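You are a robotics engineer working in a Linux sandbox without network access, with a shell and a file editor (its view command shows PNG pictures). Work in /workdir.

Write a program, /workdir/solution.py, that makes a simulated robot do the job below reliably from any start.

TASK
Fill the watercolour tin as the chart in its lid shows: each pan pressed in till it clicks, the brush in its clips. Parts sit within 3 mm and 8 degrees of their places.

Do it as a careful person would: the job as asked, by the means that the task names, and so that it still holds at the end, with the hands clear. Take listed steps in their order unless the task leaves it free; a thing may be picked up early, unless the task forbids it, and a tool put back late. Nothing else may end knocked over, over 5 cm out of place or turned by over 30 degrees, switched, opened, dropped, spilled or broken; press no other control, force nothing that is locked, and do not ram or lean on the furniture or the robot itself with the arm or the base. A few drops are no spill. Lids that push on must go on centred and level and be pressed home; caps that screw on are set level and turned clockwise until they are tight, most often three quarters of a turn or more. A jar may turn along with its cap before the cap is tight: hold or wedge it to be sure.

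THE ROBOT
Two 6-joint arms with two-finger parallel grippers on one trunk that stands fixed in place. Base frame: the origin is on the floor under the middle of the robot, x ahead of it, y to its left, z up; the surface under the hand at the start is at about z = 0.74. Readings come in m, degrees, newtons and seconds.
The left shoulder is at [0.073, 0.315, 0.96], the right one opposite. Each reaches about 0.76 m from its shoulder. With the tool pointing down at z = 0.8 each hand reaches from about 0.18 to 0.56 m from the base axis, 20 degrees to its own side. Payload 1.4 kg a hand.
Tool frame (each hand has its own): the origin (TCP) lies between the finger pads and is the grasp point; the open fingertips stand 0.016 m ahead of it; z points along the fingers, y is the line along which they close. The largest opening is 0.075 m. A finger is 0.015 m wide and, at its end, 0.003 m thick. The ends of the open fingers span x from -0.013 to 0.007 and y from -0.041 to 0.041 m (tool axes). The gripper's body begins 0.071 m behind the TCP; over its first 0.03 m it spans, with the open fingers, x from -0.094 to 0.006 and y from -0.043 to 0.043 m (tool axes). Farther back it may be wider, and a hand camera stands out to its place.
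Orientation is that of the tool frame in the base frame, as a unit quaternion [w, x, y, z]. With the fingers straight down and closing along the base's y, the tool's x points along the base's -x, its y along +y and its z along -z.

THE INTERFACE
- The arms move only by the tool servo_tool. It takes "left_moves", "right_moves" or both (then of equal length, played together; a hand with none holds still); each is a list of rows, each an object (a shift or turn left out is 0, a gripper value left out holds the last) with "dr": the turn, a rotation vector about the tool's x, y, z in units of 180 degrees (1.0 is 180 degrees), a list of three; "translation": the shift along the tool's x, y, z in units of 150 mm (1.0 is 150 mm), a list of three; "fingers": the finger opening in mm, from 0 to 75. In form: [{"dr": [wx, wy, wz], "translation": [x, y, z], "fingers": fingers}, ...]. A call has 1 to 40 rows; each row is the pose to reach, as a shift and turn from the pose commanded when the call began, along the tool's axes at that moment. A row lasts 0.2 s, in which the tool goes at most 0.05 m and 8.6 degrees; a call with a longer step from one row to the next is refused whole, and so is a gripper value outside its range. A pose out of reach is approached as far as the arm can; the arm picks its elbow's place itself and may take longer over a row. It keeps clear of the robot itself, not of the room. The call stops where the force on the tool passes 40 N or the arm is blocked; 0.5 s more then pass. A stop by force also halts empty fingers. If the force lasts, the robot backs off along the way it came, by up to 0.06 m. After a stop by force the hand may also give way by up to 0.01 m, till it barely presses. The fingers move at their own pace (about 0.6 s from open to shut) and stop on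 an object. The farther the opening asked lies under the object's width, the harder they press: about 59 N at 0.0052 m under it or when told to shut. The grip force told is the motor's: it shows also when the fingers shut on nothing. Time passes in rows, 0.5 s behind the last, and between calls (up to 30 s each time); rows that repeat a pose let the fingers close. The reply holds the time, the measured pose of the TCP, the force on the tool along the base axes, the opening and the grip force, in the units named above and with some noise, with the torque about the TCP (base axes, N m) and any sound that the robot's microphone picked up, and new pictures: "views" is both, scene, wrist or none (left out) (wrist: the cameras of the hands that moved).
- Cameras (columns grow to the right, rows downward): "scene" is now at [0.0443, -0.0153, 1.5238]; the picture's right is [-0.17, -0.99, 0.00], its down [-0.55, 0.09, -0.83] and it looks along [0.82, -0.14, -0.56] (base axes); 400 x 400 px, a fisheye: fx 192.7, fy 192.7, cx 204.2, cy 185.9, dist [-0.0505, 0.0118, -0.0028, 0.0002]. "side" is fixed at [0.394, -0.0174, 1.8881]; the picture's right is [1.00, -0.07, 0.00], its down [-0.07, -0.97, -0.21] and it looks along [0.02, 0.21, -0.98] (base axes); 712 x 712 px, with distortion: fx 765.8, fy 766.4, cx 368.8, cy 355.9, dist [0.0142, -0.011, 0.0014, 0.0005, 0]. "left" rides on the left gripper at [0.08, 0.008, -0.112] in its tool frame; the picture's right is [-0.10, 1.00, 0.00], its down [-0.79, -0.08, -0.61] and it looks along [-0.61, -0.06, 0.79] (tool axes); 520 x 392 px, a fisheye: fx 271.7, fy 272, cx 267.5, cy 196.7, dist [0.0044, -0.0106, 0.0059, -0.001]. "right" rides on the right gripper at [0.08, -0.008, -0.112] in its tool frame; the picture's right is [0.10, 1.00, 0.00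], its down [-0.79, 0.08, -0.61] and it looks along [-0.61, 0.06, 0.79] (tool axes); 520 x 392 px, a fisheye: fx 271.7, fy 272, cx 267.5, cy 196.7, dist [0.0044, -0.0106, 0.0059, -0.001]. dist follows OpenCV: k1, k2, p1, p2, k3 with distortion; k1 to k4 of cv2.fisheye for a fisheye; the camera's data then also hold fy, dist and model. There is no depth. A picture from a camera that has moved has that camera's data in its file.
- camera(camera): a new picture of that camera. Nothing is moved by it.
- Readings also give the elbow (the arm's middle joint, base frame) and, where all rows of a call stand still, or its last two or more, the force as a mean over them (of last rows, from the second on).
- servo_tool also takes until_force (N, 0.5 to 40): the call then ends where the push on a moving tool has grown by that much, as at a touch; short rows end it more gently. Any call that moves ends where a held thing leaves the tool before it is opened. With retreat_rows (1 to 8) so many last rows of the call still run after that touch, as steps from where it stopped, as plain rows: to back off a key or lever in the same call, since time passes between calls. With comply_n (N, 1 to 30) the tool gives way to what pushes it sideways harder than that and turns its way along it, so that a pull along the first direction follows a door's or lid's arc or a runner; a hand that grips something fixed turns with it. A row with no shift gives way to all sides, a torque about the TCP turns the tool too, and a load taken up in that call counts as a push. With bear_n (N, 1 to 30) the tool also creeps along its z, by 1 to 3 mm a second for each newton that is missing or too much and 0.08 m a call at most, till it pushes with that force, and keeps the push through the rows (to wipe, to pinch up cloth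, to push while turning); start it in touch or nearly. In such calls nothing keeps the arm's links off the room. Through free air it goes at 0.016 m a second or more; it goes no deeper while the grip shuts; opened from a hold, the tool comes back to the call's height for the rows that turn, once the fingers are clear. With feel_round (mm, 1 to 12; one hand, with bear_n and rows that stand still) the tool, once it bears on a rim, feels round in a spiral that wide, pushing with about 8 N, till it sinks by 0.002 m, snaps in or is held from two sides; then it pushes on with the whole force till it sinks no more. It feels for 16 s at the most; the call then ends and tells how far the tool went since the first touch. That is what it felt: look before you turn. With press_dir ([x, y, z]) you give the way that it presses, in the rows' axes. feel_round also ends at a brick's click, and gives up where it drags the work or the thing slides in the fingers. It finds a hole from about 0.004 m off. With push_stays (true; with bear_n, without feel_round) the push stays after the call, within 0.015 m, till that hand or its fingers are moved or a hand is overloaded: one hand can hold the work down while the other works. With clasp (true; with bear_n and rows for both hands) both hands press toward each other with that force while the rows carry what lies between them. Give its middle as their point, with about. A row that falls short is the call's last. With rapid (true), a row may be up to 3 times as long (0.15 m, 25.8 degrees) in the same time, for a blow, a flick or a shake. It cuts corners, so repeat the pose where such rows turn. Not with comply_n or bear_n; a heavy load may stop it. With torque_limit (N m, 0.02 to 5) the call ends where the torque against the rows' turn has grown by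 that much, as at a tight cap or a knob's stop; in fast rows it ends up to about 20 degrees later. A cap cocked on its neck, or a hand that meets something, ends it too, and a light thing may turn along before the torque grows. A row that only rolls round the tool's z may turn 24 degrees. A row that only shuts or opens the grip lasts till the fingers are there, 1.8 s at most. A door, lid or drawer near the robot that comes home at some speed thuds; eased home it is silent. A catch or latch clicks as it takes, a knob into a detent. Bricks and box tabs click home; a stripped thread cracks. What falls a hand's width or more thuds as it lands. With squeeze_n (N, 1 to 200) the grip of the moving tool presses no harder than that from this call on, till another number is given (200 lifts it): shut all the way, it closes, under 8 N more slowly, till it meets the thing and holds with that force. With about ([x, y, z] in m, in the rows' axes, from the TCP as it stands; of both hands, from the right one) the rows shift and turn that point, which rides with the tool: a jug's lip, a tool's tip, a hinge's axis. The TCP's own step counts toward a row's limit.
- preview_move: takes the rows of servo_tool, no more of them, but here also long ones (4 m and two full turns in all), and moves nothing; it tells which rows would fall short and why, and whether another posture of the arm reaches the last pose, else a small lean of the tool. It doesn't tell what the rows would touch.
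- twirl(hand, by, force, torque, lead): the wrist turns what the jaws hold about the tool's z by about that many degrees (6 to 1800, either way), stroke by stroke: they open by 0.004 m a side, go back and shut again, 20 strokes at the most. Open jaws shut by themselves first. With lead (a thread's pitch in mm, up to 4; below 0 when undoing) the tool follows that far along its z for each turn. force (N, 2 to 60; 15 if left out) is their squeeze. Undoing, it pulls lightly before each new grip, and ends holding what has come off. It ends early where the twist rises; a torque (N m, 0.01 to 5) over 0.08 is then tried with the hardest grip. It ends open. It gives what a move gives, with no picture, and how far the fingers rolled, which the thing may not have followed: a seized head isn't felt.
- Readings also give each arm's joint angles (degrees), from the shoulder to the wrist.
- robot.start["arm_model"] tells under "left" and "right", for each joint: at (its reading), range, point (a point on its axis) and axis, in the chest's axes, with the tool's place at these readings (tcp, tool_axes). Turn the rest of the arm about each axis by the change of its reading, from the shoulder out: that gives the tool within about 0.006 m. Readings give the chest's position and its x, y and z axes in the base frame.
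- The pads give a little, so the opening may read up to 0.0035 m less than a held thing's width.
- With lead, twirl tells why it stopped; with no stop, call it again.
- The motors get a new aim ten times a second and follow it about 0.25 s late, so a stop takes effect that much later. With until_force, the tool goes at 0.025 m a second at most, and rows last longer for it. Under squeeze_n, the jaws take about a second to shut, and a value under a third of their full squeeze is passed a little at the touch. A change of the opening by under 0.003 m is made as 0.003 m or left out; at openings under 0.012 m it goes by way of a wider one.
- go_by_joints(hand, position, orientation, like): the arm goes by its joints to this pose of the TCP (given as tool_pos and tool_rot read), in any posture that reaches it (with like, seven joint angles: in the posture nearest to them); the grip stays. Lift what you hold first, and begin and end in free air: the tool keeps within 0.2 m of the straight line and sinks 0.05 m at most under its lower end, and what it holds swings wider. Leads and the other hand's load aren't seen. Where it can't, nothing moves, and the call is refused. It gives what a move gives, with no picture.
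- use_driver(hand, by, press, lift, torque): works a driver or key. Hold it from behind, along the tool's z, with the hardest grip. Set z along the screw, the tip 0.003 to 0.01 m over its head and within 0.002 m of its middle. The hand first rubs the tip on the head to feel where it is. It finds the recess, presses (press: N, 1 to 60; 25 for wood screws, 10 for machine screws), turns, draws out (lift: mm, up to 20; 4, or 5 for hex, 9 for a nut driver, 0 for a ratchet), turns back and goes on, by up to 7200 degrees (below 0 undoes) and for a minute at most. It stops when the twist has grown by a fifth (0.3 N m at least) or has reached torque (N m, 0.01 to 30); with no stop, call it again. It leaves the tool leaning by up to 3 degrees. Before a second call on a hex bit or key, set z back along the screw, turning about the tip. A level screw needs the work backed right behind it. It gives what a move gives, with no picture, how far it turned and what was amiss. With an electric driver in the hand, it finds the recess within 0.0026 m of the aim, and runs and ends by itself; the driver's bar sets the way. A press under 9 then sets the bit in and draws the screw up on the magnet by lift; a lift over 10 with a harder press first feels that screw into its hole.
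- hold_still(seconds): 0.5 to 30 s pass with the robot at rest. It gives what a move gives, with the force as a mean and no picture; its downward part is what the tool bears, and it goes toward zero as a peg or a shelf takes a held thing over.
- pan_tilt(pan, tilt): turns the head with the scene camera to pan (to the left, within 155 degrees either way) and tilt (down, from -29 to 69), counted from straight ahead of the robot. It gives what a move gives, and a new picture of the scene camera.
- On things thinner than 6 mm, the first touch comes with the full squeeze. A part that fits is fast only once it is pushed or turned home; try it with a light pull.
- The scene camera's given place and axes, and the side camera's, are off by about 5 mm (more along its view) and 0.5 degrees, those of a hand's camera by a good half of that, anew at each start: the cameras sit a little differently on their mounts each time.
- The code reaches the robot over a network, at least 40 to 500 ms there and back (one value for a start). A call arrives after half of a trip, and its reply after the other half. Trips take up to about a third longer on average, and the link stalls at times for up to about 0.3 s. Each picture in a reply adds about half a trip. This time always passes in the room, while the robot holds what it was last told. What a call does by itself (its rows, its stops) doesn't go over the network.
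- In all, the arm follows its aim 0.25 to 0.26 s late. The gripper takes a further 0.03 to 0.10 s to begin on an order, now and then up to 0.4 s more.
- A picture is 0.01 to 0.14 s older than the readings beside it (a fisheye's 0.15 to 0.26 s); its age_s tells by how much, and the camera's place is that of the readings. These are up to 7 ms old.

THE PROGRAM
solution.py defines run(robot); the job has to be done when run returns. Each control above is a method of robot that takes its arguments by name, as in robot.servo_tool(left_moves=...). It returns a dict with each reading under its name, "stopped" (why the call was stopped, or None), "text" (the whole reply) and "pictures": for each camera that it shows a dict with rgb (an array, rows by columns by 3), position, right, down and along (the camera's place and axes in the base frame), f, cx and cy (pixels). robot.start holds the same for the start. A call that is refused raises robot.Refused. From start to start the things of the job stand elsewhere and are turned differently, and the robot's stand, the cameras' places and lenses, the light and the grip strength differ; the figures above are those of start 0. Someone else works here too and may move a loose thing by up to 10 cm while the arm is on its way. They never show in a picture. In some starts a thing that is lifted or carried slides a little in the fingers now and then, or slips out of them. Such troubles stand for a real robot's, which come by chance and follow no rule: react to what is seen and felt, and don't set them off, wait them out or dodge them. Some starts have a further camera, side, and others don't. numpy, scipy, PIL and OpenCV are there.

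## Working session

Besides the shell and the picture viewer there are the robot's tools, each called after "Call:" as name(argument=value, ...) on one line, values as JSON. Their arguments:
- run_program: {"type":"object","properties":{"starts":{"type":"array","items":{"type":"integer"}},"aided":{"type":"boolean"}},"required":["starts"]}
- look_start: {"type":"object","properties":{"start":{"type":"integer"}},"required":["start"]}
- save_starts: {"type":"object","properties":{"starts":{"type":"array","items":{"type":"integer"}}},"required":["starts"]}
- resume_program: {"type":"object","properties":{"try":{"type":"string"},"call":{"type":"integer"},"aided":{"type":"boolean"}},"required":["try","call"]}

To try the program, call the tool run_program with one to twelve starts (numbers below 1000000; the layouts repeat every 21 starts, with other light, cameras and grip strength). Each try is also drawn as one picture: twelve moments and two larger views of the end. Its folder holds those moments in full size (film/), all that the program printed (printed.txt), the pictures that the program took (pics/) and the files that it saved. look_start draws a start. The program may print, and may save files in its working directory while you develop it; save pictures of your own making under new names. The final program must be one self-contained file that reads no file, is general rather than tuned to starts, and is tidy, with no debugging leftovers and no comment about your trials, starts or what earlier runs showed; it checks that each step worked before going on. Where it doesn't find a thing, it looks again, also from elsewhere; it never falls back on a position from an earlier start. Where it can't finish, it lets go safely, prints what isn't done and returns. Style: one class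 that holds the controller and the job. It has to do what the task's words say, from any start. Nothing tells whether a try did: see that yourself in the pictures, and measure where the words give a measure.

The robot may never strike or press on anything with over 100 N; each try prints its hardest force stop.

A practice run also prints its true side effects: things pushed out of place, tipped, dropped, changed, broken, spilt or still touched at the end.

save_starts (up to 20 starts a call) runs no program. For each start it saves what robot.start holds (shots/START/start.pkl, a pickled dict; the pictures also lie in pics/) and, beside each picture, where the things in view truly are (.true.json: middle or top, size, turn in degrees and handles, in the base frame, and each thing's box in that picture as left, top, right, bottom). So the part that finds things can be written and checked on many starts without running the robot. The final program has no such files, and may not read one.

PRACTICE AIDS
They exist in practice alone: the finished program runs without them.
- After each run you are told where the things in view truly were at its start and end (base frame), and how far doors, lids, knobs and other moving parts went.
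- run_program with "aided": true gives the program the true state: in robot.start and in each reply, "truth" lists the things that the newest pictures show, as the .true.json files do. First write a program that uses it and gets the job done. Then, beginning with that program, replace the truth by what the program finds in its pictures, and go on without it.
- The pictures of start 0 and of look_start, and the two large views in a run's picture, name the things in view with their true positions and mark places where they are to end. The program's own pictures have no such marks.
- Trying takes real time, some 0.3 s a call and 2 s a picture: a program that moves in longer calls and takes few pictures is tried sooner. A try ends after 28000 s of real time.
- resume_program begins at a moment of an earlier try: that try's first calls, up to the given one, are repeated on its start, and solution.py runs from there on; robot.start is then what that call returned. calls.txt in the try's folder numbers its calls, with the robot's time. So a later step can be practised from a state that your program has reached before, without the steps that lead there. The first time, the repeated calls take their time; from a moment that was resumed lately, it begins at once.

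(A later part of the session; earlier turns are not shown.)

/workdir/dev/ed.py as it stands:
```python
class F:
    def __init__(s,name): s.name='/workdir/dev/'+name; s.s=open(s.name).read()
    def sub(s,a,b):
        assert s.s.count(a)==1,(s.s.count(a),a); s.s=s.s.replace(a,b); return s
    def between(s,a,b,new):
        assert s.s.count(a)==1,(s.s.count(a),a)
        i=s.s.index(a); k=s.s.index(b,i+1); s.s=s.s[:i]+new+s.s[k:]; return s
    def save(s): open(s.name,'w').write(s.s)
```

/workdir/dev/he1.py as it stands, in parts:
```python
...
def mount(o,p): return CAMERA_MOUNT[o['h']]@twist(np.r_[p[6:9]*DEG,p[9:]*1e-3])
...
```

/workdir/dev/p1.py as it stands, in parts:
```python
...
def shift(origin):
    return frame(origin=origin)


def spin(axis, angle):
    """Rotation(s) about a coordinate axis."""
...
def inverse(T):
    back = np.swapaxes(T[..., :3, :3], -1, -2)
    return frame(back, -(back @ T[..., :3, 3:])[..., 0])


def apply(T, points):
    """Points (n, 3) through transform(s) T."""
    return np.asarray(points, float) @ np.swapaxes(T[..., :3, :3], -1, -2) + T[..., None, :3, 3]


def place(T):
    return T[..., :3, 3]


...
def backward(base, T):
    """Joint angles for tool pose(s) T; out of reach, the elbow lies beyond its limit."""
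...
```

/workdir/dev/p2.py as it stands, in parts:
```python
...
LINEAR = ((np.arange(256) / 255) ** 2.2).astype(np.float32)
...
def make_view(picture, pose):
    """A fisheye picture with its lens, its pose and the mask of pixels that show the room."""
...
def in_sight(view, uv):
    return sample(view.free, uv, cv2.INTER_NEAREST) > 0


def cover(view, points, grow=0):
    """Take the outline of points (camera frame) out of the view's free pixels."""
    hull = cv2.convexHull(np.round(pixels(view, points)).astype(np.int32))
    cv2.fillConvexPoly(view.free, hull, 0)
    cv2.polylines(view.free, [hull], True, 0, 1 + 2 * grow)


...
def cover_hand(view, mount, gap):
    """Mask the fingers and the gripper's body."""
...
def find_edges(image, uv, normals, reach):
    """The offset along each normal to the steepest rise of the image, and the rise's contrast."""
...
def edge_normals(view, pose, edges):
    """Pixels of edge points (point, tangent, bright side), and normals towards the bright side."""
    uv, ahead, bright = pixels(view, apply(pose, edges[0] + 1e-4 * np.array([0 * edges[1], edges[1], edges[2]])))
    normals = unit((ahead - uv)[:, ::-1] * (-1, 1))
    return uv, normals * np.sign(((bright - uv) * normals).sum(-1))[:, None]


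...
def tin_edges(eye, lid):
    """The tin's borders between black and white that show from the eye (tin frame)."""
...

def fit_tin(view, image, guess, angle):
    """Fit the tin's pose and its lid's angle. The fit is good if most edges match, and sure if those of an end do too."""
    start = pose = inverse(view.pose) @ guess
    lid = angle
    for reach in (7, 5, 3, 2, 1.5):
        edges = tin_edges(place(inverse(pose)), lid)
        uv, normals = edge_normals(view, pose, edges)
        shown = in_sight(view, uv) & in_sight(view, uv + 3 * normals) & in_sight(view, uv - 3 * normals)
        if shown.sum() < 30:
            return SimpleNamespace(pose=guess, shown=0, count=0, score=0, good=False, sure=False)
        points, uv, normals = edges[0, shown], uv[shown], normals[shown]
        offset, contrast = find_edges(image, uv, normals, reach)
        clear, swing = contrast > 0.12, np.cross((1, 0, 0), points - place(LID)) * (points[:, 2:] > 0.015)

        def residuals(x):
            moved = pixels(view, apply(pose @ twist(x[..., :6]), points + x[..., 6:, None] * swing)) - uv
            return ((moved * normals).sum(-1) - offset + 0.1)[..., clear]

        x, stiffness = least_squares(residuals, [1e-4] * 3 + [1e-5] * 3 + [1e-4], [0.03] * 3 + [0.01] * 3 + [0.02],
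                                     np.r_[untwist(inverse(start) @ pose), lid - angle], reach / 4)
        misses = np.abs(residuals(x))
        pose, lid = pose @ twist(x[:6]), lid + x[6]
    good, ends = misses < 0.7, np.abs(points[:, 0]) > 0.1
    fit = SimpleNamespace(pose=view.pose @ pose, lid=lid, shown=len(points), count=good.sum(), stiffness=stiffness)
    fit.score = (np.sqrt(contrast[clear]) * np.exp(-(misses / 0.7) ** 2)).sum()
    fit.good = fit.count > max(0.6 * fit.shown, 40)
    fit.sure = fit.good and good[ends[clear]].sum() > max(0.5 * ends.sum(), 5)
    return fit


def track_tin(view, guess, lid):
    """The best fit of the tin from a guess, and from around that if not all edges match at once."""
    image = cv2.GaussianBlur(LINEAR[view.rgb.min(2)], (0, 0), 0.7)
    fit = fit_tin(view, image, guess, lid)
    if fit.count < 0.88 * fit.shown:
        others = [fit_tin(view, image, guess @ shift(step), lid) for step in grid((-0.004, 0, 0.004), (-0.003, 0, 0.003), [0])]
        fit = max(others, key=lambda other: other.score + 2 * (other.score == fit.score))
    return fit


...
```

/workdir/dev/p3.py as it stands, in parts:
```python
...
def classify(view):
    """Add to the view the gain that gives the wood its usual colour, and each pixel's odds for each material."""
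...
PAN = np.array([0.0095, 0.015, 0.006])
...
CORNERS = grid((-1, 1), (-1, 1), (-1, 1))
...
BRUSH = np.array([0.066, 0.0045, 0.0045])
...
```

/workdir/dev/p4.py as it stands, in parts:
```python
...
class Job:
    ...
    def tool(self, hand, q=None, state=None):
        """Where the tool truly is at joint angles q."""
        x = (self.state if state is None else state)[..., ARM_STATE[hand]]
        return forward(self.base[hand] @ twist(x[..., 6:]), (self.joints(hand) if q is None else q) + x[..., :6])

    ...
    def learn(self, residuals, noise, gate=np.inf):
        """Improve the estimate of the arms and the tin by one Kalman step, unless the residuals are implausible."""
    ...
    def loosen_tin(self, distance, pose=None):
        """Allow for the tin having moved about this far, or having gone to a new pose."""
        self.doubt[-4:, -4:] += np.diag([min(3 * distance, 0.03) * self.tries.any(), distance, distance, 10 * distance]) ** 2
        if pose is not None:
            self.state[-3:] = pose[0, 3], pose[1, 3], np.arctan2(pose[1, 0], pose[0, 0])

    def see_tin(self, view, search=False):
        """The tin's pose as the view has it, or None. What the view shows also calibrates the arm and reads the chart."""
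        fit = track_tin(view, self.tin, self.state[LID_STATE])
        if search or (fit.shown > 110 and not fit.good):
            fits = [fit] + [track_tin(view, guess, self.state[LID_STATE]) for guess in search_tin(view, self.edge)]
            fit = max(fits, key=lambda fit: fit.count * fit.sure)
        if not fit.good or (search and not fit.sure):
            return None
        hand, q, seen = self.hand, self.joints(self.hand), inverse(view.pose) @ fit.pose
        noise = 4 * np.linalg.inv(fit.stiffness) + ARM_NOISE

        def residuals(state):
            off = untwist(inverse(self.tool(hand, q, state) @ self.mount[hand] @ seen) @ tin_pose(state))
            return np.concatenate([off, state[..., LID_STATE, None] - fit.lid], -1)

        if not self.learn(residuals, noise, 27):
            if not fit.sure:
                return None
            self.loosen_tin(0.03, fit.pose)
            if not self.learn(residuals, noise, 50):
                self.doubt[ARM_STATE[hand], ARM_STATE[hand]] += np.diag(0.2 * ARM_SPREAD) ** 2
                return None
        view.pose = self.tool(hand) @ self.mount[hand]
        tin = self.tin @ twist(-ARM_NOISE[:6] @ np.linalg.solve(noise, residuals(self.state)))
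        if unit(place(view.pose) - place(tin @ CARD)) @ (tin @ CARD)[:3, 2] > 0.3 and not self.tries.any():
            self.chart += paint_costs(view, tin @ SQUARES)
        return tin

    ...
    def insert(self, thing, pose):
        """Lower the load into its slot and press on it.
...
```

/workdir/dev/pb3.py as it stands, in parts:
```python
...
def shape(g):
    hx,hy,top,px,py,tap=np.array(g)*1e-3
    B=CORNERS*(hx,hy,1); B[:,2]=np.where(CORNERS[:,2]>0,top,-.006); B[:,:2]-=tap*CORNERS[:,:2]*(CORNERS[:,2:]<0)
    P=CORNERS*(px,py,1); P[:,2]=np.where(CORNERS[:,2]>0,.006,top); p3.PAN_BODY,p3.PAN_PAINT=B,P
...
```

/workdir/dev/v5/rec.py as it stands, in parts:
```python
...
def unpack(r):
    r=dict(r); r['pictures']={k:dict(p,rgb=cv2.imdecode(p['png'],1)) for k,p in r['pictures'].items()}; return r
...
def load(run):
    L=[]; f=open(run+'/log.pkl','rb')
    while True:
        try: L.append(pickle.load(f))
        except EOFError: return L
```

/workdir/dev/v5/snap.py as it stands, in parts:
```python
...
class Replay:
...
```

```bash
cd /workdir; cat dev/e14.py; cat dev/dbg.py; cat dev/lg.sh; cat dev/wrapper.py; cat dev/snap.py | head -60; ls runs | tail -20
```

```text
import sys,snap,dbg,p4,rec,time
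from p4 import *
# feed all hand views of a run through the present see_tin
np.set_printoptions(precision=1)
for run in sys.argv[1:]:
    L=rec.load('/workdir/runs/'+run); dbg.LOG=open('/dev/null','w'); j=dbg.Dbg(snap.Replay('/workdir/runs/'+run)); T={}; bad=[]; jumps=[]; lids=[]; first=True; errs=[]; t0=time.time()
    j.edge=snap.load('/workdir/runs/'+run,100)[1]['edge']
    for hand in j.base:
        side = 1 if hand == "left" else -1; reference = backward(j.base[hand], shift((0.44, 0.3 * side, 0.79)) @ DOWN)
        j.learn(lambda state: place(j.tool(hand, reference, state)) - (0.44, 0.3 * side, 0.792), 0.0025 ** 2 * np.eye(3))
    for n,e in enumerate(L):
        T.update({t['name']:t for t in e[2].get('truth',[])}) if 'refused' not in e[2] else 0
        x=e[3]
        if n<14 or not x or x['hand'] not in e[2].get('pictures',{}) or x['tag']=='fetch': continue
        j.reply=rec.unpack(e[2]); j.hand=h=x['hand']; j.aim=x['qc']; j.mount=x['mount']; j.tries[0]=x['tag']!='prep'; w=T['watercolour tin']
        if first: j.loosen_tin(.03,shift(w['centre'])@spin(2,w['yaw']*DEG))
        view=make_view(j.reply['pictures'][h],j.tool(h)@j.mount[h]); cover_hand(view,j.mount[h],j.reply[h+'_finger_gap']); classify(view)
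        if x['held'] is not None: cover(view,apply(inverse(j.mount[h])@x['held'],CORNERS*((BRUSH if x['slot']==8 else PAN)+.002)),1); j.loosen_tin(.0006)
        a=j.tin; near=norm(place(j.tool(h))-place(a))<.17; r=j.see_tin(view,first); first&=r is None
        if r is None and near: bad.append(n)
        if norm(place(a)-place(j.tin))>.004: jumps.append(n)
        if r is not None and 'watercolour tin lid' in T: lids.append(112-j.state[24]/DEG-T['watercolour tin lid']['now']); errs.append((place(j.tin)-w['centre'])[:2]*1e3)
    print(run,'unseen',bad,'jumps',jumps,'lid err %.2f max %.2f'%(np.mean(lids),np.abs(lids).max()),'err',np.mean(errs,0),np.std(errs,0),'%.0fs'%(time.time()-t0))
import time,sys,functools
from p4 import *
import rec
np.set_printoptions(suppress=True,linewidth=220,precision=1)
PN='gamboge cadmium crimson mauve cobalt viridian umber lampblack'.split(); PN=[n+' pan' for n in PN]+['travel brush']
LOG=None; LIMIT=2400; SNAP='st'
import snap
class Dbg(Job):
    def __init__(s,r):
        super().__init__(r); s.T={}; s.tag=''; s.stocking=False; s.t0=time.process_time()
        r.hook=lambda:dict(qc={h:v.copy() for h,v in s.aim.items()},tag=s.tag,state=s.state.copy(),mount=dict(s.mount),hand=s.hand,slot=s.slot,held=s.load.held.copy() if s.load else None,seated=set(s.seated))
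    def say(s,*a): print('%3d'%s.robot.n,*a,flush=True,file=LOG)
    def truth(s,n):
        s.T.update({t['name']:t for t in s.reply.get('truth',[])}); return s.T.get(n)
    def err(s,pose):
        t=s.truth(PN[s.slot])
        return '' if not t else 'err %s tilt %.0f/%d'%((place(pose)-t['centre'])*1e3,np.degrees(np.arccos(np.clip(pose[2,2],-1,1))),t['tilt'])
    def rel(s):
        t,w=s.truth(PN[s.slot]),s.truth('watercolour tin')
        if not t or not w: return ''
        T=shift([*w['centre'][:2],TABLE])@spin(2,w['yaw']*DEG)@GOALS[s.slot]
        return 'true %s yaw %d tilt %d'%(apply(inverse(T),[t['centre']])[0]*1e3,(t['yaw']-w['yaw']+90)%180-90,t['tilt'])
    def play(s,*a,**k):
        try: super().play(*a,**k)
        finally:
            s.truth('')
            if s.reply.get('heard'): s.say('   heard',s.reply['heard'])
            f=s.reply[s.hand+'_contact_force']
            if s.tag=='press' or norm(f)>12: s.say('   F',f,s.tag,s.reply[s.hand+'_tool_pos'][2],s.rel() if s.slot is not None else '')
    def prepare(s):
        s.tag='prep'; super().prepare(); s.say('edge %.3f'%s.edge,'tin',s.state[-3:]*(1e3,1e3,1/DEG),'chart',s.colours(),np.sort(s.chart,1)[:,1].min(),'cpu %.0f'%(time.process_time()-s.t0))
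        for h in s.base: s.say(h,s.state[ARM_STATE[h]]/ARM_UNITS)
        s.say(' '.join('%s%d:%.0f(%.0f,%.0f)'%(NAMES[p.colour.argmin()][:3],len(p.sightings),np.sort(p.colour)[1]-p.colour.min(),*place(p.pose)[:2]*1e3) for p in s.pans),'brush',s.brush and place(s.brush.pose)*1e3)
    def plan(s,thing):
        p=super().plan(thing); q=s.reach(p.hand,p.pose@p.grasp); g=(p.pose@p.grasp)
        s.say('  plan',p.hand,'final' if p.final else 'stop','%.1f'%p.cost,'pitch %.0f'%np.degrees(-np.arcsin(g[2,0])),'w %.0f'%(width(thing,p.grasp)*1e3),'up %.2f'%p.pose[2,2],np.round(q/DEG)); return p
    def handle(s,thing):
        s.tag='handle'; s.say('HANDLE',PN[s.slot],'t=%.0f'%s.reply['time'],s.err(thing.pose)); super().handle(thing)
    def fetch(s,thing):
        s.tag='fetch'; super().fetch(thing); s.load and s.say('  held',place(s.load.held)*1e3,'gap',s.reply[s.hand+'_finger_gap'],s.load.precise)
    def deliver(s):
        s.tag='deliver'; super().deliver(); s.say('  DONE' if s.slot in s.seated else '  left',PN[s.slot],s.rel())
    def measure(s,thing,view):
        s.truth(''); ok=super().measure(thing,view)
        if s.stocking:
            if not ok: s.say('  gone',NAMES[thing.colour.argmin()],place(thing.pose)*1e3)
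        else: s.say('  meas',ok,s.err(thing.pose),'misfit %.3f'%thing.sightings[-1].misfit if thing is not s.brush and thing.sightings else '')
        return ok
    def poke(s,thing):
        s.tag='poke'; s.say('  POKE',s.rel()); super().poke(thing); s.say('  DONE' if s.slot in s.seated else '  left',PN[s.slot],s.rel())
    def review(s,thing):
        super().review(thing); t=s.assign().get(s.slot)
        if s.slot not in s.seated: s.say('  review',t and s.err(t.pose),t and s.slot<8 and s.in_well(t,s.slot))
    def unseat(s,slot): s.say('  UNSEAT',PN[slot]); super().unseat(slot)
    def in_clips(s,view):
        import p4; tb=p4.track_brush
        def spy(v,g,sp): f=tb(v,g,sp); s.say('  clips',f.sides,f.ends,place(inverse(g)@f.pose)*1e3,s.rel()); return f
        p4.track_brush=spy
        try: return super().in_clips(view)
        finally: p4.track_brush=tb
    def advance(s):
        if SNAP: snap.dump(s,SNAP+'/%d.pkl'%s.robot.n)
        if s.reply['time']>LIMIT: s.say('TIME LIMIT'); return False
        return super().advance()
    def track_load(s,view):
        super().track_load(view); t=s.truth(PN[s.slot]); T=s.tool(s.hand); l=s.load
        s.say('  load',place(l.held)*1e3,'turn',untwist(l.held@inverse(l.grasped))[:3]/DEG,*(['true',apply(inverse(T),[t['centre']])[0]*1e3,'tilt %.0f/%d'%(np.degrees(np.arccos(np.clip((T@l.held)[2,2],-1,1))),t['tilt'])] if t else []))
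    def settle(s,goal):
        s.ns+=1; q=s.joints(s.hand); super().settle(goal); s.say('    settle',np.array2string((goal-q)/DEG,precision=2),np.array2string((s.joints(s.hand)-goal)/DEG,precision=2))
    def line_up(s,target,held,hover,slack):
        s.ns=0; super().line_up(target,held,hover,slack); P=s.tool(s.hand)@held; s.goal=target
        G=s.tool(s.hand,s.sunk(s.joints(s.hand),held,target[2,3]+hover-.004))@held
        s.say('  line %.0f n%d'%(hover*1e3,s.ns),(place(G)-place(target))[:2]*1e3,'z %.1f'%((P[2,3]-target[2,3])*1e3),untwist(inverse(target)@P)[:3]/DEG)
    def sink(s,target,held):
        n=s.robot.n; super().sink(target,held); P=s.tool(s.hand)@held
        s.say('  sink n%d'%(s.robot.n-n),(place(P)-place(target))*1e3,s.rel() if s.load else '')
    def press(s,*a):
        tag,s.tag=s.tag,'press'
        try: return super().press(*a)
        finally: s.tag=tag
    def see_tin(s,view,search=False):
        a=s.tin; r=super().see_tin(view,search)
        if r is None and (search or s.tag=='deliver'): s.say('  no tin',search)
        elif norm(place(a)-place(s.tin))>.004: s.say('  tin moved',(place(s.tin)-place(a))*1e3)
        return r
    def take_stock(s,view,around=None):
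        old=list(s.pans); s.stocking=True; super().take_stock(view,around); s.stocking=False; new=[p for p in s.pans if not any(p is o for o in old)]
        if s.tag!='prep' and (around is None or new): s.say('  stock',place(view.pose)*1e3,['%s(%.0f,%.0f)'%(NAMES[p.colour.argmin()][:3],*place(p.pose)[:2]*1e3) for p in new])
    def recover(s): s.tag='recover'; s.say('RECOVER'); super().recover()
def run(robot,cls=None):
    global LOG
    import p4,traceback
    LOG=open('dbg.txt','w')
    j=(cls or Dbg)(rec.Rec(robot)); p4.print=j.say
    try: j.run()
    except Exception: LOG.write(traceback.format_exc()); print(traceback.format_exc()[-300:])
    j.say('t=%.0f cpu %.0f'%(j.reply['time'],time.process_time()-j.t0)); print('seated',sorted(j.seated),'tries',j.tries)
def restore(s,run,n):
    x=rec.load('/workdir/runs/'+run)[n+1][3]
    s.aim,s.state,s.mount,s.hand,s.seated=x['qc'],x['state'],x['mount'],x['hand'],x['seated']
    s.doubt=s.doubt*0.01; s.doubt[-3:,-3:]=np.diag([.001,.001,.01])**2; s.edge=0.62; s.tries[0]=1
#!/bin/bash
# lg.sh RUN [from [to]] [extra-show-regex]
r=$1; a=${2:-0}; b=${3:-99999}; hide=${4:-"settle|  load|  line|  meas|   F |RECOVER|  plan|  sink|  held"}
awk -v a=$a -v b=$b '($1+0>=a && $1+0<=b)' /workdir/runs/$r/dbg.txt | grep -v -E "$hide" | cut -c1-170
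import sys,os; sys.path.insert(0,'/workdir/dev'); os.environ['OPENBLAS_NUM_THREADS']='1'
import dbg
def run(robot): dbg.run(robot)
import pickle,zlib,io,os,numpy as np,rec,cv2
def dump(job,path):
    class P(pickle.Pickler):
        def persistent_id(s,o):
            if isinstance(o,np.ndarray) and o.ndim>=2 and o.shape[0]>=392 and o.shape[1]>=400:
                if o.ndim==2: return ('free',o.shape,zlib.compress(np.packbits(o).tobytes(),1))
                return ('rgb',zlib.crc32(np.ascontiguousarray(o[::8,::8]).tobytes())) if o.shape[2]==3 else ('none',)
    os.makedirs(os.path.dirname(path),exist_ok=True)
    with open(path,'wb') as f: P(f).dump({k:v for k,v in job.__dict__.items() if k not in('robot','play')})
_C={}
def log(run):
    if run not in _C:
        _C.clear(); L=rec.load(run); idx={}
        for n,e in enumerate(L):
            for k,p in e[2]['pictures'].items(): idx[zlib.crc32(np.ascontiguousarray(cv2.imdecode(p['png'],1)[::8,::8]).tobytes())]=p['png']
        _C[run]=L,idx
    return _C[run]
def load(run,n):
    L,idx=log(run); ns=sorted(int(f[:-4]) for f in os.listdir(run+'/st')); n=max(k for k in ns if k<=n); got={}
    class U(pickle.Unpickler):
        def persistent_load(s,p):
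            if p[0]=='free': return np.unpackbits(np.frombuffer(zlib.decompress(p[2]),np.uint8))[:p[1][0]*p[1][1]].reshape(p[1])
            if p[0]=='rgb':
                if p[1] not in got: got[p[1]]=cv2.imdecode(idx[p[1]],1) if p[1] in idx else None
                return got[p[1]]
    return n,U(open(run+'/st/%d.pkl'%n,'rb')).load()
class Stop(BaseException): pass
class Replay:
    class Refused(Exception): pass
    def __init__(s,run,n=0,stop=10**9):
        s.L=log(run)[0]; s.n=n; s.stop=stop; s.start=rec.unpack(s.L[0][2]); s.hook=None
    def __getattr__(s,name):
        def call(**kw):
            if s.n>=s.stop or s.n+1>=len(s.L) or s.L[s.n+1][0]!=name: raise Stop
            s.n+=1; r=s.L[s.n][2]
            if 'refused' in r: raise s.Refused(r['refused'])
            return rec.unpack(r)
        return call
def job(run,n,stop=None,cls=None,quiet=False):
    """the job at the last snapshot up to call n, on a robot that replays the log; with stop, played on till that call"""
    import dbg,p4,sys
    run='/workdir/runs/'+run; dbg.LOG=open('/dev/null','w') if quiet else sys.stdout; dbg.SNAP=None
    n,st=load(run,n); j=(cls or dbg.Dbg)(Replay(run,n,stop or 10**9)); j.__dict__.update(st); p4.print=j.say
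    for t in j.pans+[j.brush]:
        if t and not hasattr(t,'tries'): t.tries=0; t.flat=False; t.precise=True
    if stop:
        try:
            while j.attempt(j.advance): pass
        except Stop: pass
    return j
if __name__=='__main__':
    import dbg,p4,sys
    for run in sys.argv[1:]:
        run='/workdir/runs/'+run; dbg.LOG=open('/dev/null','w'); dbg.SNAP=run+'/st'; j=dbg.Dbg(Replay(run)); p4.print=j.say
        try: j.run()
        except Stop: print('stopped')
        print(run,j.robot.n,len(j.robot.L))
025_start30
026_start21
026_start26
026_start27
026_start28
027_start26
028_start21
028_start22
028_start26
028_start28
029_start22
030_start23
030_start24
030_start25
030_start26
030_start31
030_start32
030_start34
030_start36
031_start25
```

```bash
cd /workdir/dev; cat > f1.py <<'E'
import sys,snap,dbg,p4,rec,time
from p4 import *
run=sys.argv[1]; calls=[int(a) for a in sys.argv[2:]]
L=rec.load('/workdir/runs/'+run); dbg.LOG=open('/dev/null','w'); j=dbg.Dbg(snap.Replay('/workdir/runs/'+run)); T={}
j.edge=snap.load('/workdir/runs/'+run,100)[1]['edge']; first=True; ims=[]
for hand in j.base:
    side = 1 if hand == "left" else -1; reference = backward(j.base[hand], shift((0.44, 0.3 * side, 0.79)) @ DOWN)
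    j.learn(lambda state: place(j.tool(hand, reference, state)) - (0.44, 0.3 * side, 0.792), 0.0025 ** 2 * np.eye(3))
for n,e in enumerate(L):
    T.update({t['name']:t for t in e[2].get('truth',[])}) if 'refused' not in e[2] else 0
    x=e[3]
    if n>max(calls): break
    if n<14 or not x or x['hand'] not in e[2].get('pictures',{}) or x['tag']=='fetch': continue
    j.reply=rec.unpack(e[2]); j.hand=h=x['hand']; j.aim=x['qc']; j.mount=x['mount']; j.tries[0]=x['tag']!='prep'; w=T['watercolour tin']
    if first: j.loosen_tin(.03,shift(w['centre'])@spin(2,w['yaw']*DEG))
    view=make_view(j.reply['pictures'][h],j.tool(h)@j.mount[h]); cover_hand(view,j.mount[h],j.reply[h+'_finger_gap']); classify(view)
    if x['held'] is not None: cover(view,apply(inverse(j.mount[h])@x['held'],CORNERS*((BRUSH if x['slot']==8 else PAN)+.002)),1); j.loosen_tin(.0006)
    if n in calls:
        g=j.tin; f=track_tin(view,g,j.state[24]); S=4
        im=cv2.resize(view.rgb,None,fx=S,fy=S,interpolation=cv2.INTER_CUBIC)
        for P,c in ((g,(0,255,0)),(f.pose,(255,0,0))):
            pose=inverse(view.pose)@P; ed=tin_edges(place(inverse(pose)),0); uv,_=edge_normals(view,pose,ed); uv=uv[in_sight(view,uv)]
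            for u in uv: cv2.circle(im,tuple(int(round(v)) for v in (u+.5)*S-.5),1,c,-1)
        lo=np.maximum(uv.min(0)-15,0).astype(int)*S; hi=(uv.max(0)+15).astype(int)*S
        c=im[lo[1]:hi[1],lo[0]:hi[0]]; k=min(700/c.shape[1],500/c.shape[0]); c=cv2.resize(c,None,fx=k,fy=k,interpolation=cv2.INTER_AREA); o=np.zeros((500,700,3),np.uint8); o[:c.shape[0],:c.shape[1]]=c[:500,:700]; ims.append(o)
        print(n,f.shown,f.count,round(f.score,1),f.good,f.sure,np.round(place(inverse(g)@f.pose)*1e3,1))
    r=j.see_tin(view,first); first&=r is None
while len(ims)%2: ims.append(0*ims[0])
cv2.imwrite('m1.png',np.vstack([np.hstack(ims[i:i+2]) for i in range(0,len(ims),2)])[...,::-1])
E
OPENBLAS_NUM_THREADS=1 python f1.py 030_start25 16 18 28 66
```

```text
16 97 88 58.7 True True [-2.5 -7.7 -3.9]
18 235 225 153.8 True True [1.3 4.1 4.6]
28 55 49 38.5 True True [ 8.3 -4.7 -8.5]
66 68 58 45.1 True True [11.3 -5.8 -9.7]
```

View /workdir/dev/m1.png

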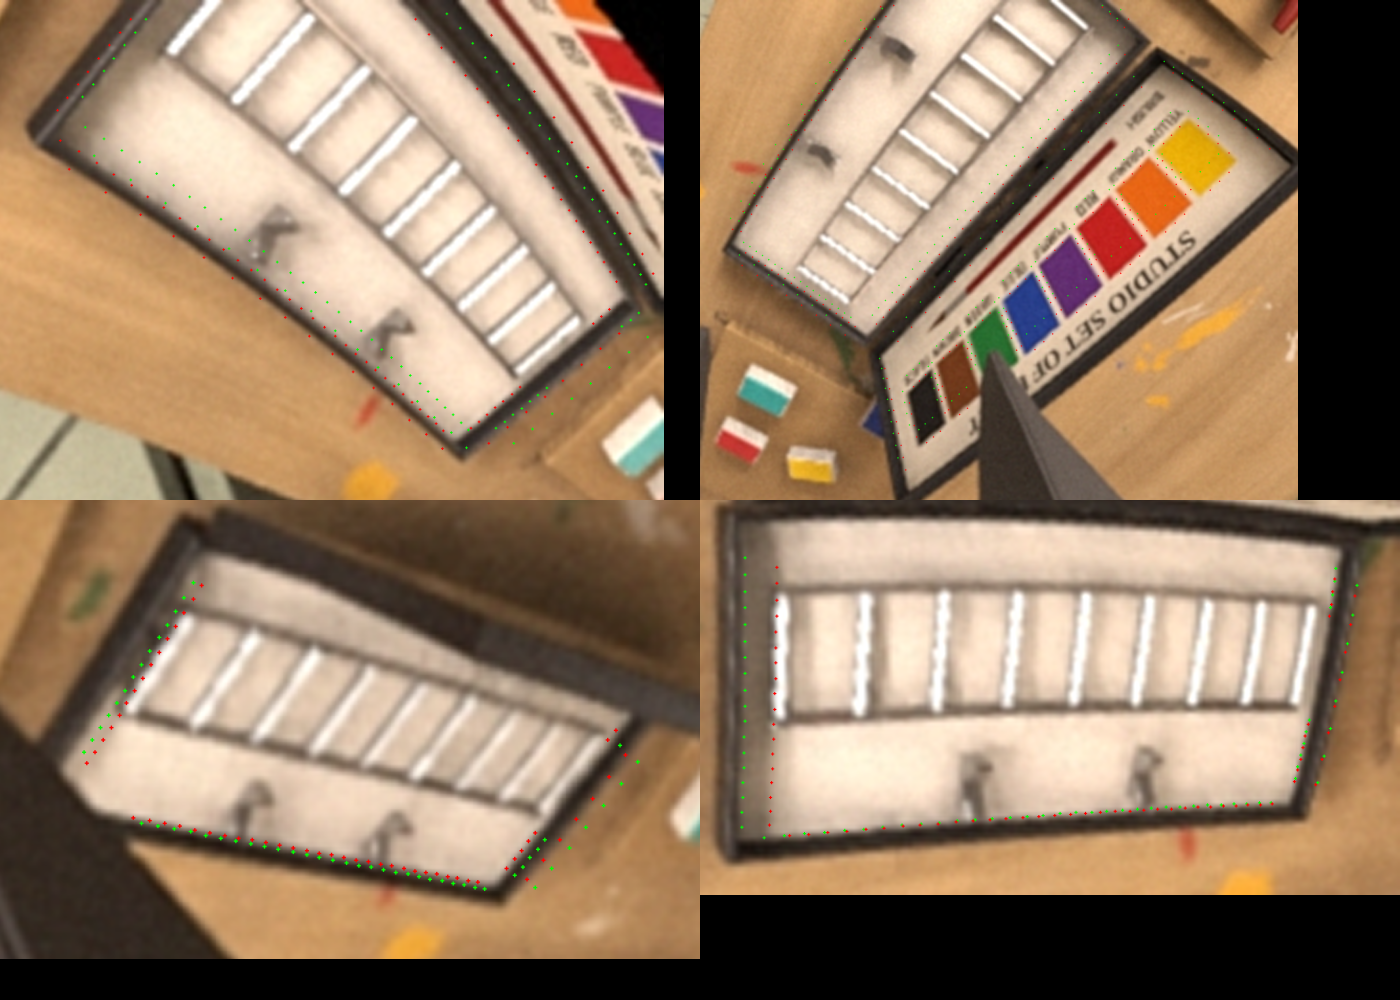

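```bash
cd /workdir/dev; cp p2.py /tmp/p2_before.py; cat > /tmp/e.py <<'E'
import sys; sys.path.insert(0,'/workdir/dev')
from ed import F
F('p2.py').sub('''def fit_tin(view, image, guess, angle):''','''def fit_tin(view, images, guess, angle):''').sub('''        offset, contrast = find_edges(image, uv, normals, reach)
        clear, swing''','''        offset, contrast = find_edges(images[reach > 2], uv, normals, reach)
        clear, swing''').sub('''    """The best fit of the tin from a guess, and from around that if not all edges match at once."""
    image = cv2.GaussianBlur(LINEAR[view.rgb.min(2)], (0, 0), 0.7)
    fit = fit_tin(view, image, guess, lid)
''','''    """The best fit of the tin from a guess, and from around that if not all edges match at once.

    The coarse rounds use a picture in which only borders of black stand out, and those of shadows do not.
    """
    image = cv2.GaussianBlur(LINEAR[view.rgb.min(2)], (0, 0), 0.7)
    images = image, image / (image + np.float32(0.4) * np.median(image[view.free > 0]))
    fit = fit_tin(view, images, guess, lid)
''').sub('fit_tin(view, image, guess @ shift(step)','fit_tin(view, images, guess @ shift(step)').save()
E
python /tmp/e.py; export OPENBLAS_NUM_THREADS=1; (python e14.py 030_start25 030_start23 030_start26 030_start32 &  python e14.py 030_start31 030_start36 030_start34 028_start21; wait)
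```

```text
030_start31 unseen [] jumps [14, 26, 28] lid err -0.21 max 0.53 err [-0.1 -0.4] [0.8 2.2] 24s
030_start36 unseen [409] jumps [427] lid err -0.17 max 1.80 err [ 1.  -0.4] [1.3 1. ] 28s
030_start34 unseen [] jumps [] lid err -0.31 max 0.69 err [-1.1 -0.6] [1.  0.5] 21s
028_start21 unseen [] jumps [] lid err -0.16 max 1.51 err [-0.7  0.6] [1.1 0.8] 20s
030_start25 unseen [] jumps [16, 18, 28, 52, 248, 282, 329, 377, 384, 402, 449, 474, 522, 524, 586] lid err -0.48 max 2.73 err [-1.9 -1.8] [3.2 3.7] 32s
030_start23 unseen [180] jumps [123] lid err -0.35 max 2.09 err [-0.1 -0.7] [1.  0.7] 55s
030_start26 unseen [] jumps [] lid err -0.25 max 0.46 err [-0.4  0.3] [0.8 0.6] 23s
030_start32 unseen [] jumps [270, 284, 345, 352, 354] lid err -0.26 max 2.57 err [-0.  -0.7] [1.  1.6] 26s
```

```bash
cd /workdir/dev; export OPENBLAS_NUM_THREADS=1; python f1.py 030_start25 28 52 248 282 329 377
```

```text
28 55 49 38.5 True True [ 8.2 -4.6 -8.4]
52 188 178 126.7 True True [-6.6  0.2 -0.1]
248 49 48 39.8 True True [ 4.1 -1.3 -3.1]
282 139 127 82.6 True True [-9.6 -0.5 -0.8]
329 64 54 37.7 True True [4.5 1.3 1.3]
377 62 46 41.6 True True [ -4.6 -13.1 -15.9]
```

View /workdir/dev/m1.png

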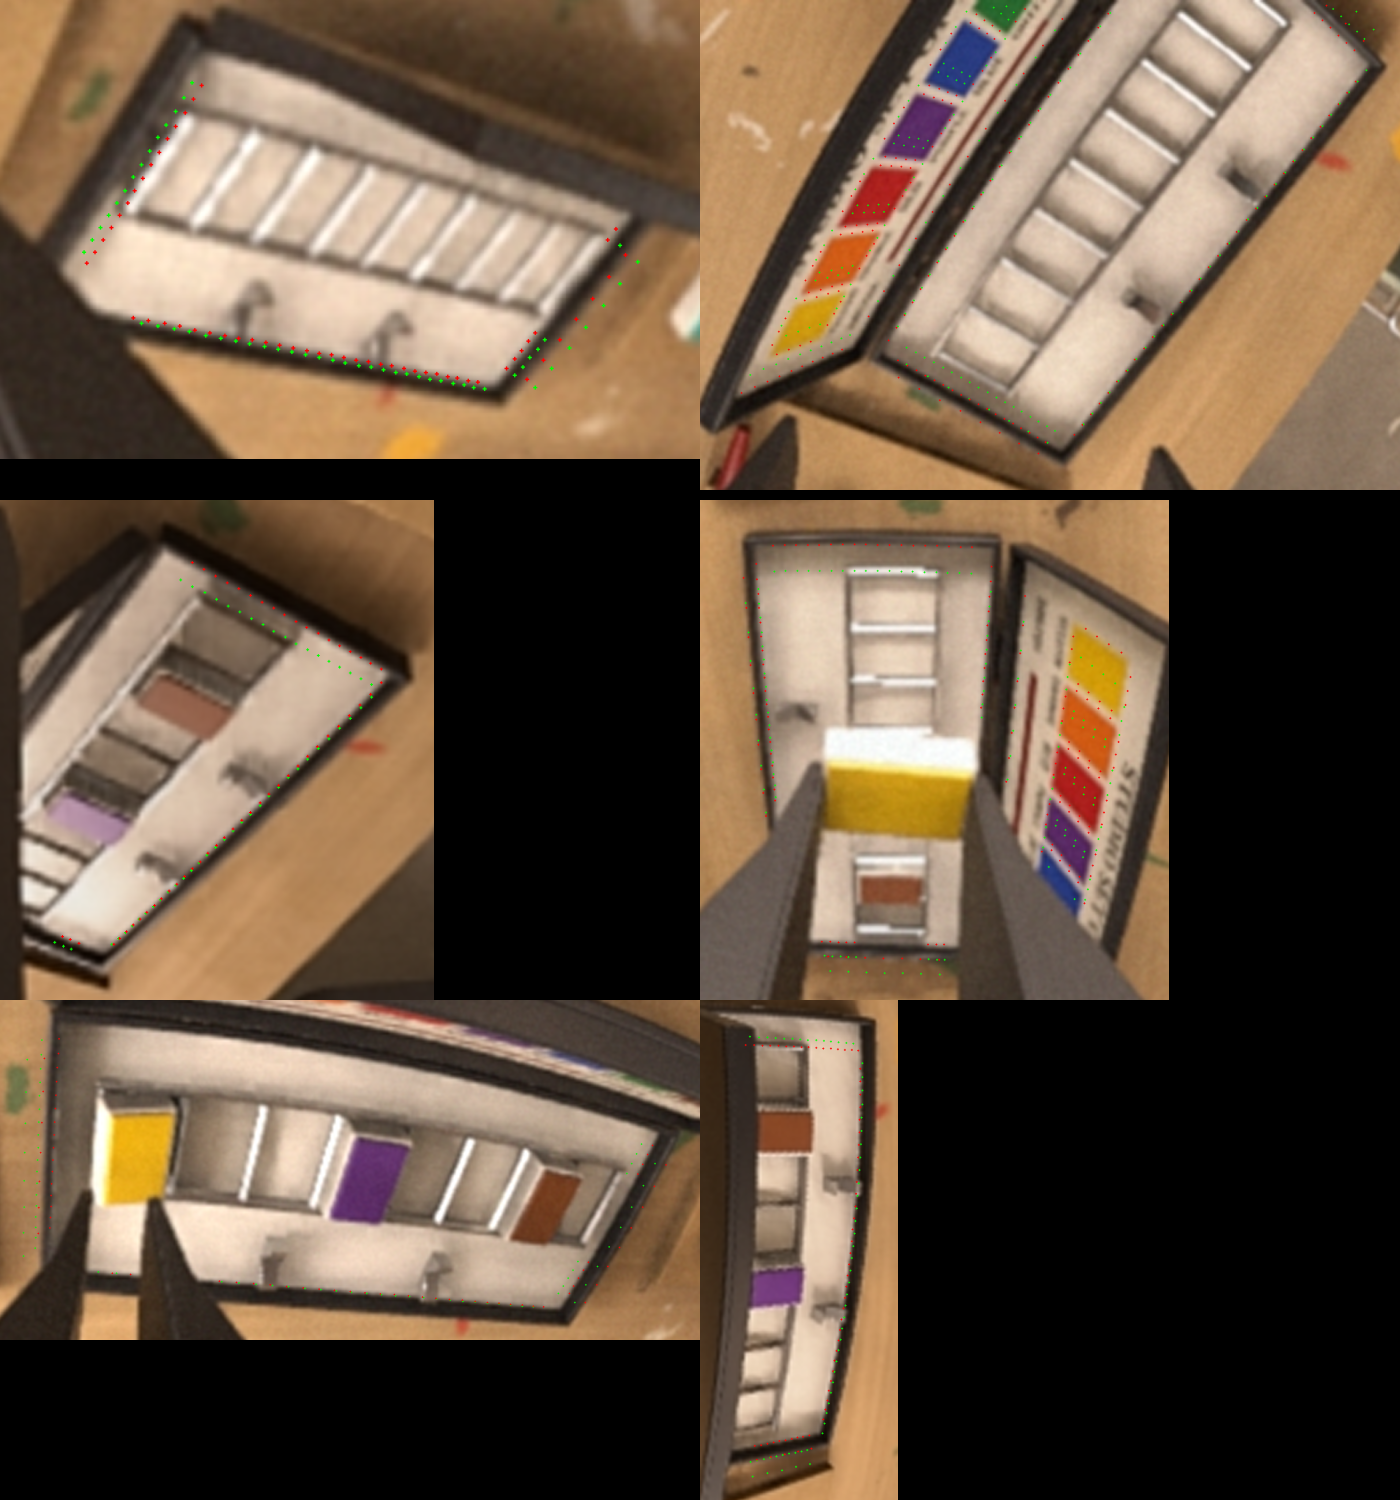

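```bash
cd /workdir/dev; cat > /tmp/e.py <<'E'
import sys; sys.path.insert(0,'/workdir/dev')
from ed import F
F('p4.py').sub('''            if not fit.sure:
                return None
            self.loosen_tin(0.03, fit.pose)''','''            if not (search or fit.sure and fit.count > 90):
                return None
            self.loosen_tin(0.03, fit.pose)''').save()
E
python /tmp/e.py; export OPENBLAS_NUM_THREADS=1; (python e14.py 030_start25 030_start23 030_start26 030_start32 &  python e14.py 030_start31 030_start36 030_start34 028_start21; wait); cp p2.py /tmp/p2_comp.py; cp /tmp/p2_before.py p2.py; echo plain;  (python e14.py 030_start25 030_start23 030_start26 030_start32 &  python e14.py 030_start31 030_start36 030_start34 028_start21; wait)
```

```text
030_start31 unseen [] jumps [14, 26, 28] lid err -0.21 max 0.53 err [-0.1 -0.4] [0.8 2.2] 23s
030_start36 unseen [409] jumps [427] lid err -0.17 max 1.80 err [ 1.  -0.4] [1.3 1. ] 26s
030_start34 unseen [] jumps [] lid err -0.31 max 0.69 err [-1.1 -0.6] [1.  0.5] 18s
028_start21 unseen [] jumps [] lid err -0.16 max 1.51 err [-0.7  0.6] [1.1 0.8] 18s
030_start25 unseen [286, 292, 304, 309] jumps [16, 18] lid err -0.31 max 1.17 err [-2.  -0.1] [0.9 1.1] 26s
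030_start23 unseen [180] jumps [123] lid err -0.35 max 2.09 err [-0.1 -0.7] [1.  0.7] 53s
030_start26 unseen [] jumps [] lid err -0.25 max 0.46 err [-0.4  0.3] [0.8 0.6] 20s
030_start32 unseen [] jumps [345, 352, 354] lid err -0.26 max 2.54 err [ 0.1 -0.5] [0.9 1.5] 25s
plain
030_start31 unseen [] jumps [14] lid err -0.23 max 0.54 err [ 0.4 -1. ] [0.9 1.2] 20s
030_start36 unseen [409] jumps [427] lid err -0.18 max 1.78 err [ 1.  -0.4] [1.3 1. ] 24s
030_start34 unseen [] jumps [] lid err -0.31 max 0.68 err [-1.1 -0.5] [1.  0.5] 16s
028_start21 unseen [201] jumps [] lid err -0.07 max 1.50 err [-0.7  0.6] [1.1 0.8] 17s
030_start25 unseen [286, 292, 304, 307, 309, 625] jumps [16, 18] lid err -0.54 max 2.46 err [-2.2 -0.2] [0.9 1.3] 27s
030_start23 unseen [180] jumps [123] lid err -0.35 max 2.15 err [-0.1 -0.7] [1.  0.8] 44s
030_start26 unseen [] jumps [] lid err -0.25 max 0.46 err [-0.4  0.3] [0.8 0.6] 22s
030_start32 unseen [] jumps [] lid err -0.34 max 0.63 err [ 0.2 -0.4] [0.7 0.5] 24s
```

```bash
cd /workdir/dev; export OPENBLAS_NUM_THREADS=1; python f1.py 030_start25 282 286 292 304 309 625; ./lg.sh 030_start25 276 330 "settle|  line" | head -40
```

```text
282 138 128 81.7 True True [-3.6 -0.2 -0.8]
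286 77 68 42.0 True True [-3.2 -0.2 -0.7]
292 71 61 38.5 True True [-3.9 -0.2 -0.3]
304 81 74 44.3 True True [-2.8 -1.1  1.5]
309 72 64 39.1 True True [-3.5 -0.4 -0.3]
625 79 70 42.5 True True [-3.  -0.3  0.4]
276   meas True err [-4.5 -2.5 -0.5] tilt 0/0 misfit 0.030
278   sink n1 [-0.2  0.4  0.2] 
279   held [ 0.8 -0.  17.7] gap 0.0289 True
279   plan right final 1.7 pitch 5 w 30 up 1.00 [ 30.  63. -35. -32.   2.  53.]
282   load [-0.3  0.3 19.9] turn [0.  6.9 0. ] true [-0.5 -2.8 18.6] tilt 11/4
282   plan right final 1.5 pitch 12 w 30 up 1.00 [ 27.  58. -25. -40.   7.  55.]
284   load [ 0.1  0.4 19.5] turn [ 0.   4.4 -0. ] true [ 1.1 -3.1 17.9] tilt 2/7
286   load [ 0.2  0.3 19.5] turn [0. 4. 0.] true [ 2.4 -2.6 18.6] tilt 1/5
292   load [ 0.3  0.3 19.4] turn [ 0.   3.6 -0. ] true [ 0.9 -2.4 19.3] tilt 1/4
297   sink n5 [-0.1  0.6  2.9] true [-3.5 -1.3  5. ] yaw -1 tilt 4
298    F [-5.8, -2.8, 13.3] press 0.7726 true [-3.5 -1.3  5. ] yaw -1 tilt 4
299    F [0.0, 0.5, 16.9] press 0.7712 true [-3.5 -1.3  4. ] yaw -1 tilt 3
300    F [-0.3, 0.5, 2.9] press 0.7749 true [-3.5 -1.3  4. ] yaw -1 tilt 3
302   FEEL None False true [-3.5 -1.3  5. ] yaw -1 tilt 3
304   load [ 0.2 -0.2 19.5] turn [ 0.   4.9 -0. ] true [ 1.8 -2.2 19.1] tilt 1/4
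307   load [ 0.   0.2 19.6] turn [ 0.   5.2 -0. ] true [ 1.3 -2.8 17.8] tilt 1/3
309   load [ 0.3 -0.2 19.3] turn [ 0.   4.3 -0. ] true [ 1.1 -2.9 18.4] tilt 1/4
318   sink n5 [ 0.4 -0.1  3. ] true [-4.6 -0.4  5. ] yaw -1 tilt 4
319    F [0.1, 0.8, 11.8] press 0.7724 true [-4.6 -0.4  5. ] yaw -1 tilt 4
320    F [-1.6, -0.1, 18.0] press 0.7711 true [-4.6 -0.4  4. ] yaw -1 tilt 4
321    F [0.4, 1.1, 2.9] press 0.7749 true [-4.6 -0.4  5. ] yaw -1 tilt 4
323   FEEL None False true [-4.5 -1.4  5. ] yaw -1 tilt 4
327   review err [-2.6  0.3  0. ] tilt 0/14 True
327   left gamboge pan true [-1.6 -0.   2. ] yaw 1 tilt 14
327 HANDLE gamboge pan t=855 err [-2.6  0.3  0. ] tilt 0/14
327   POKE true [-1.6 -0.   2. ] yaw 1 tilt 14
```

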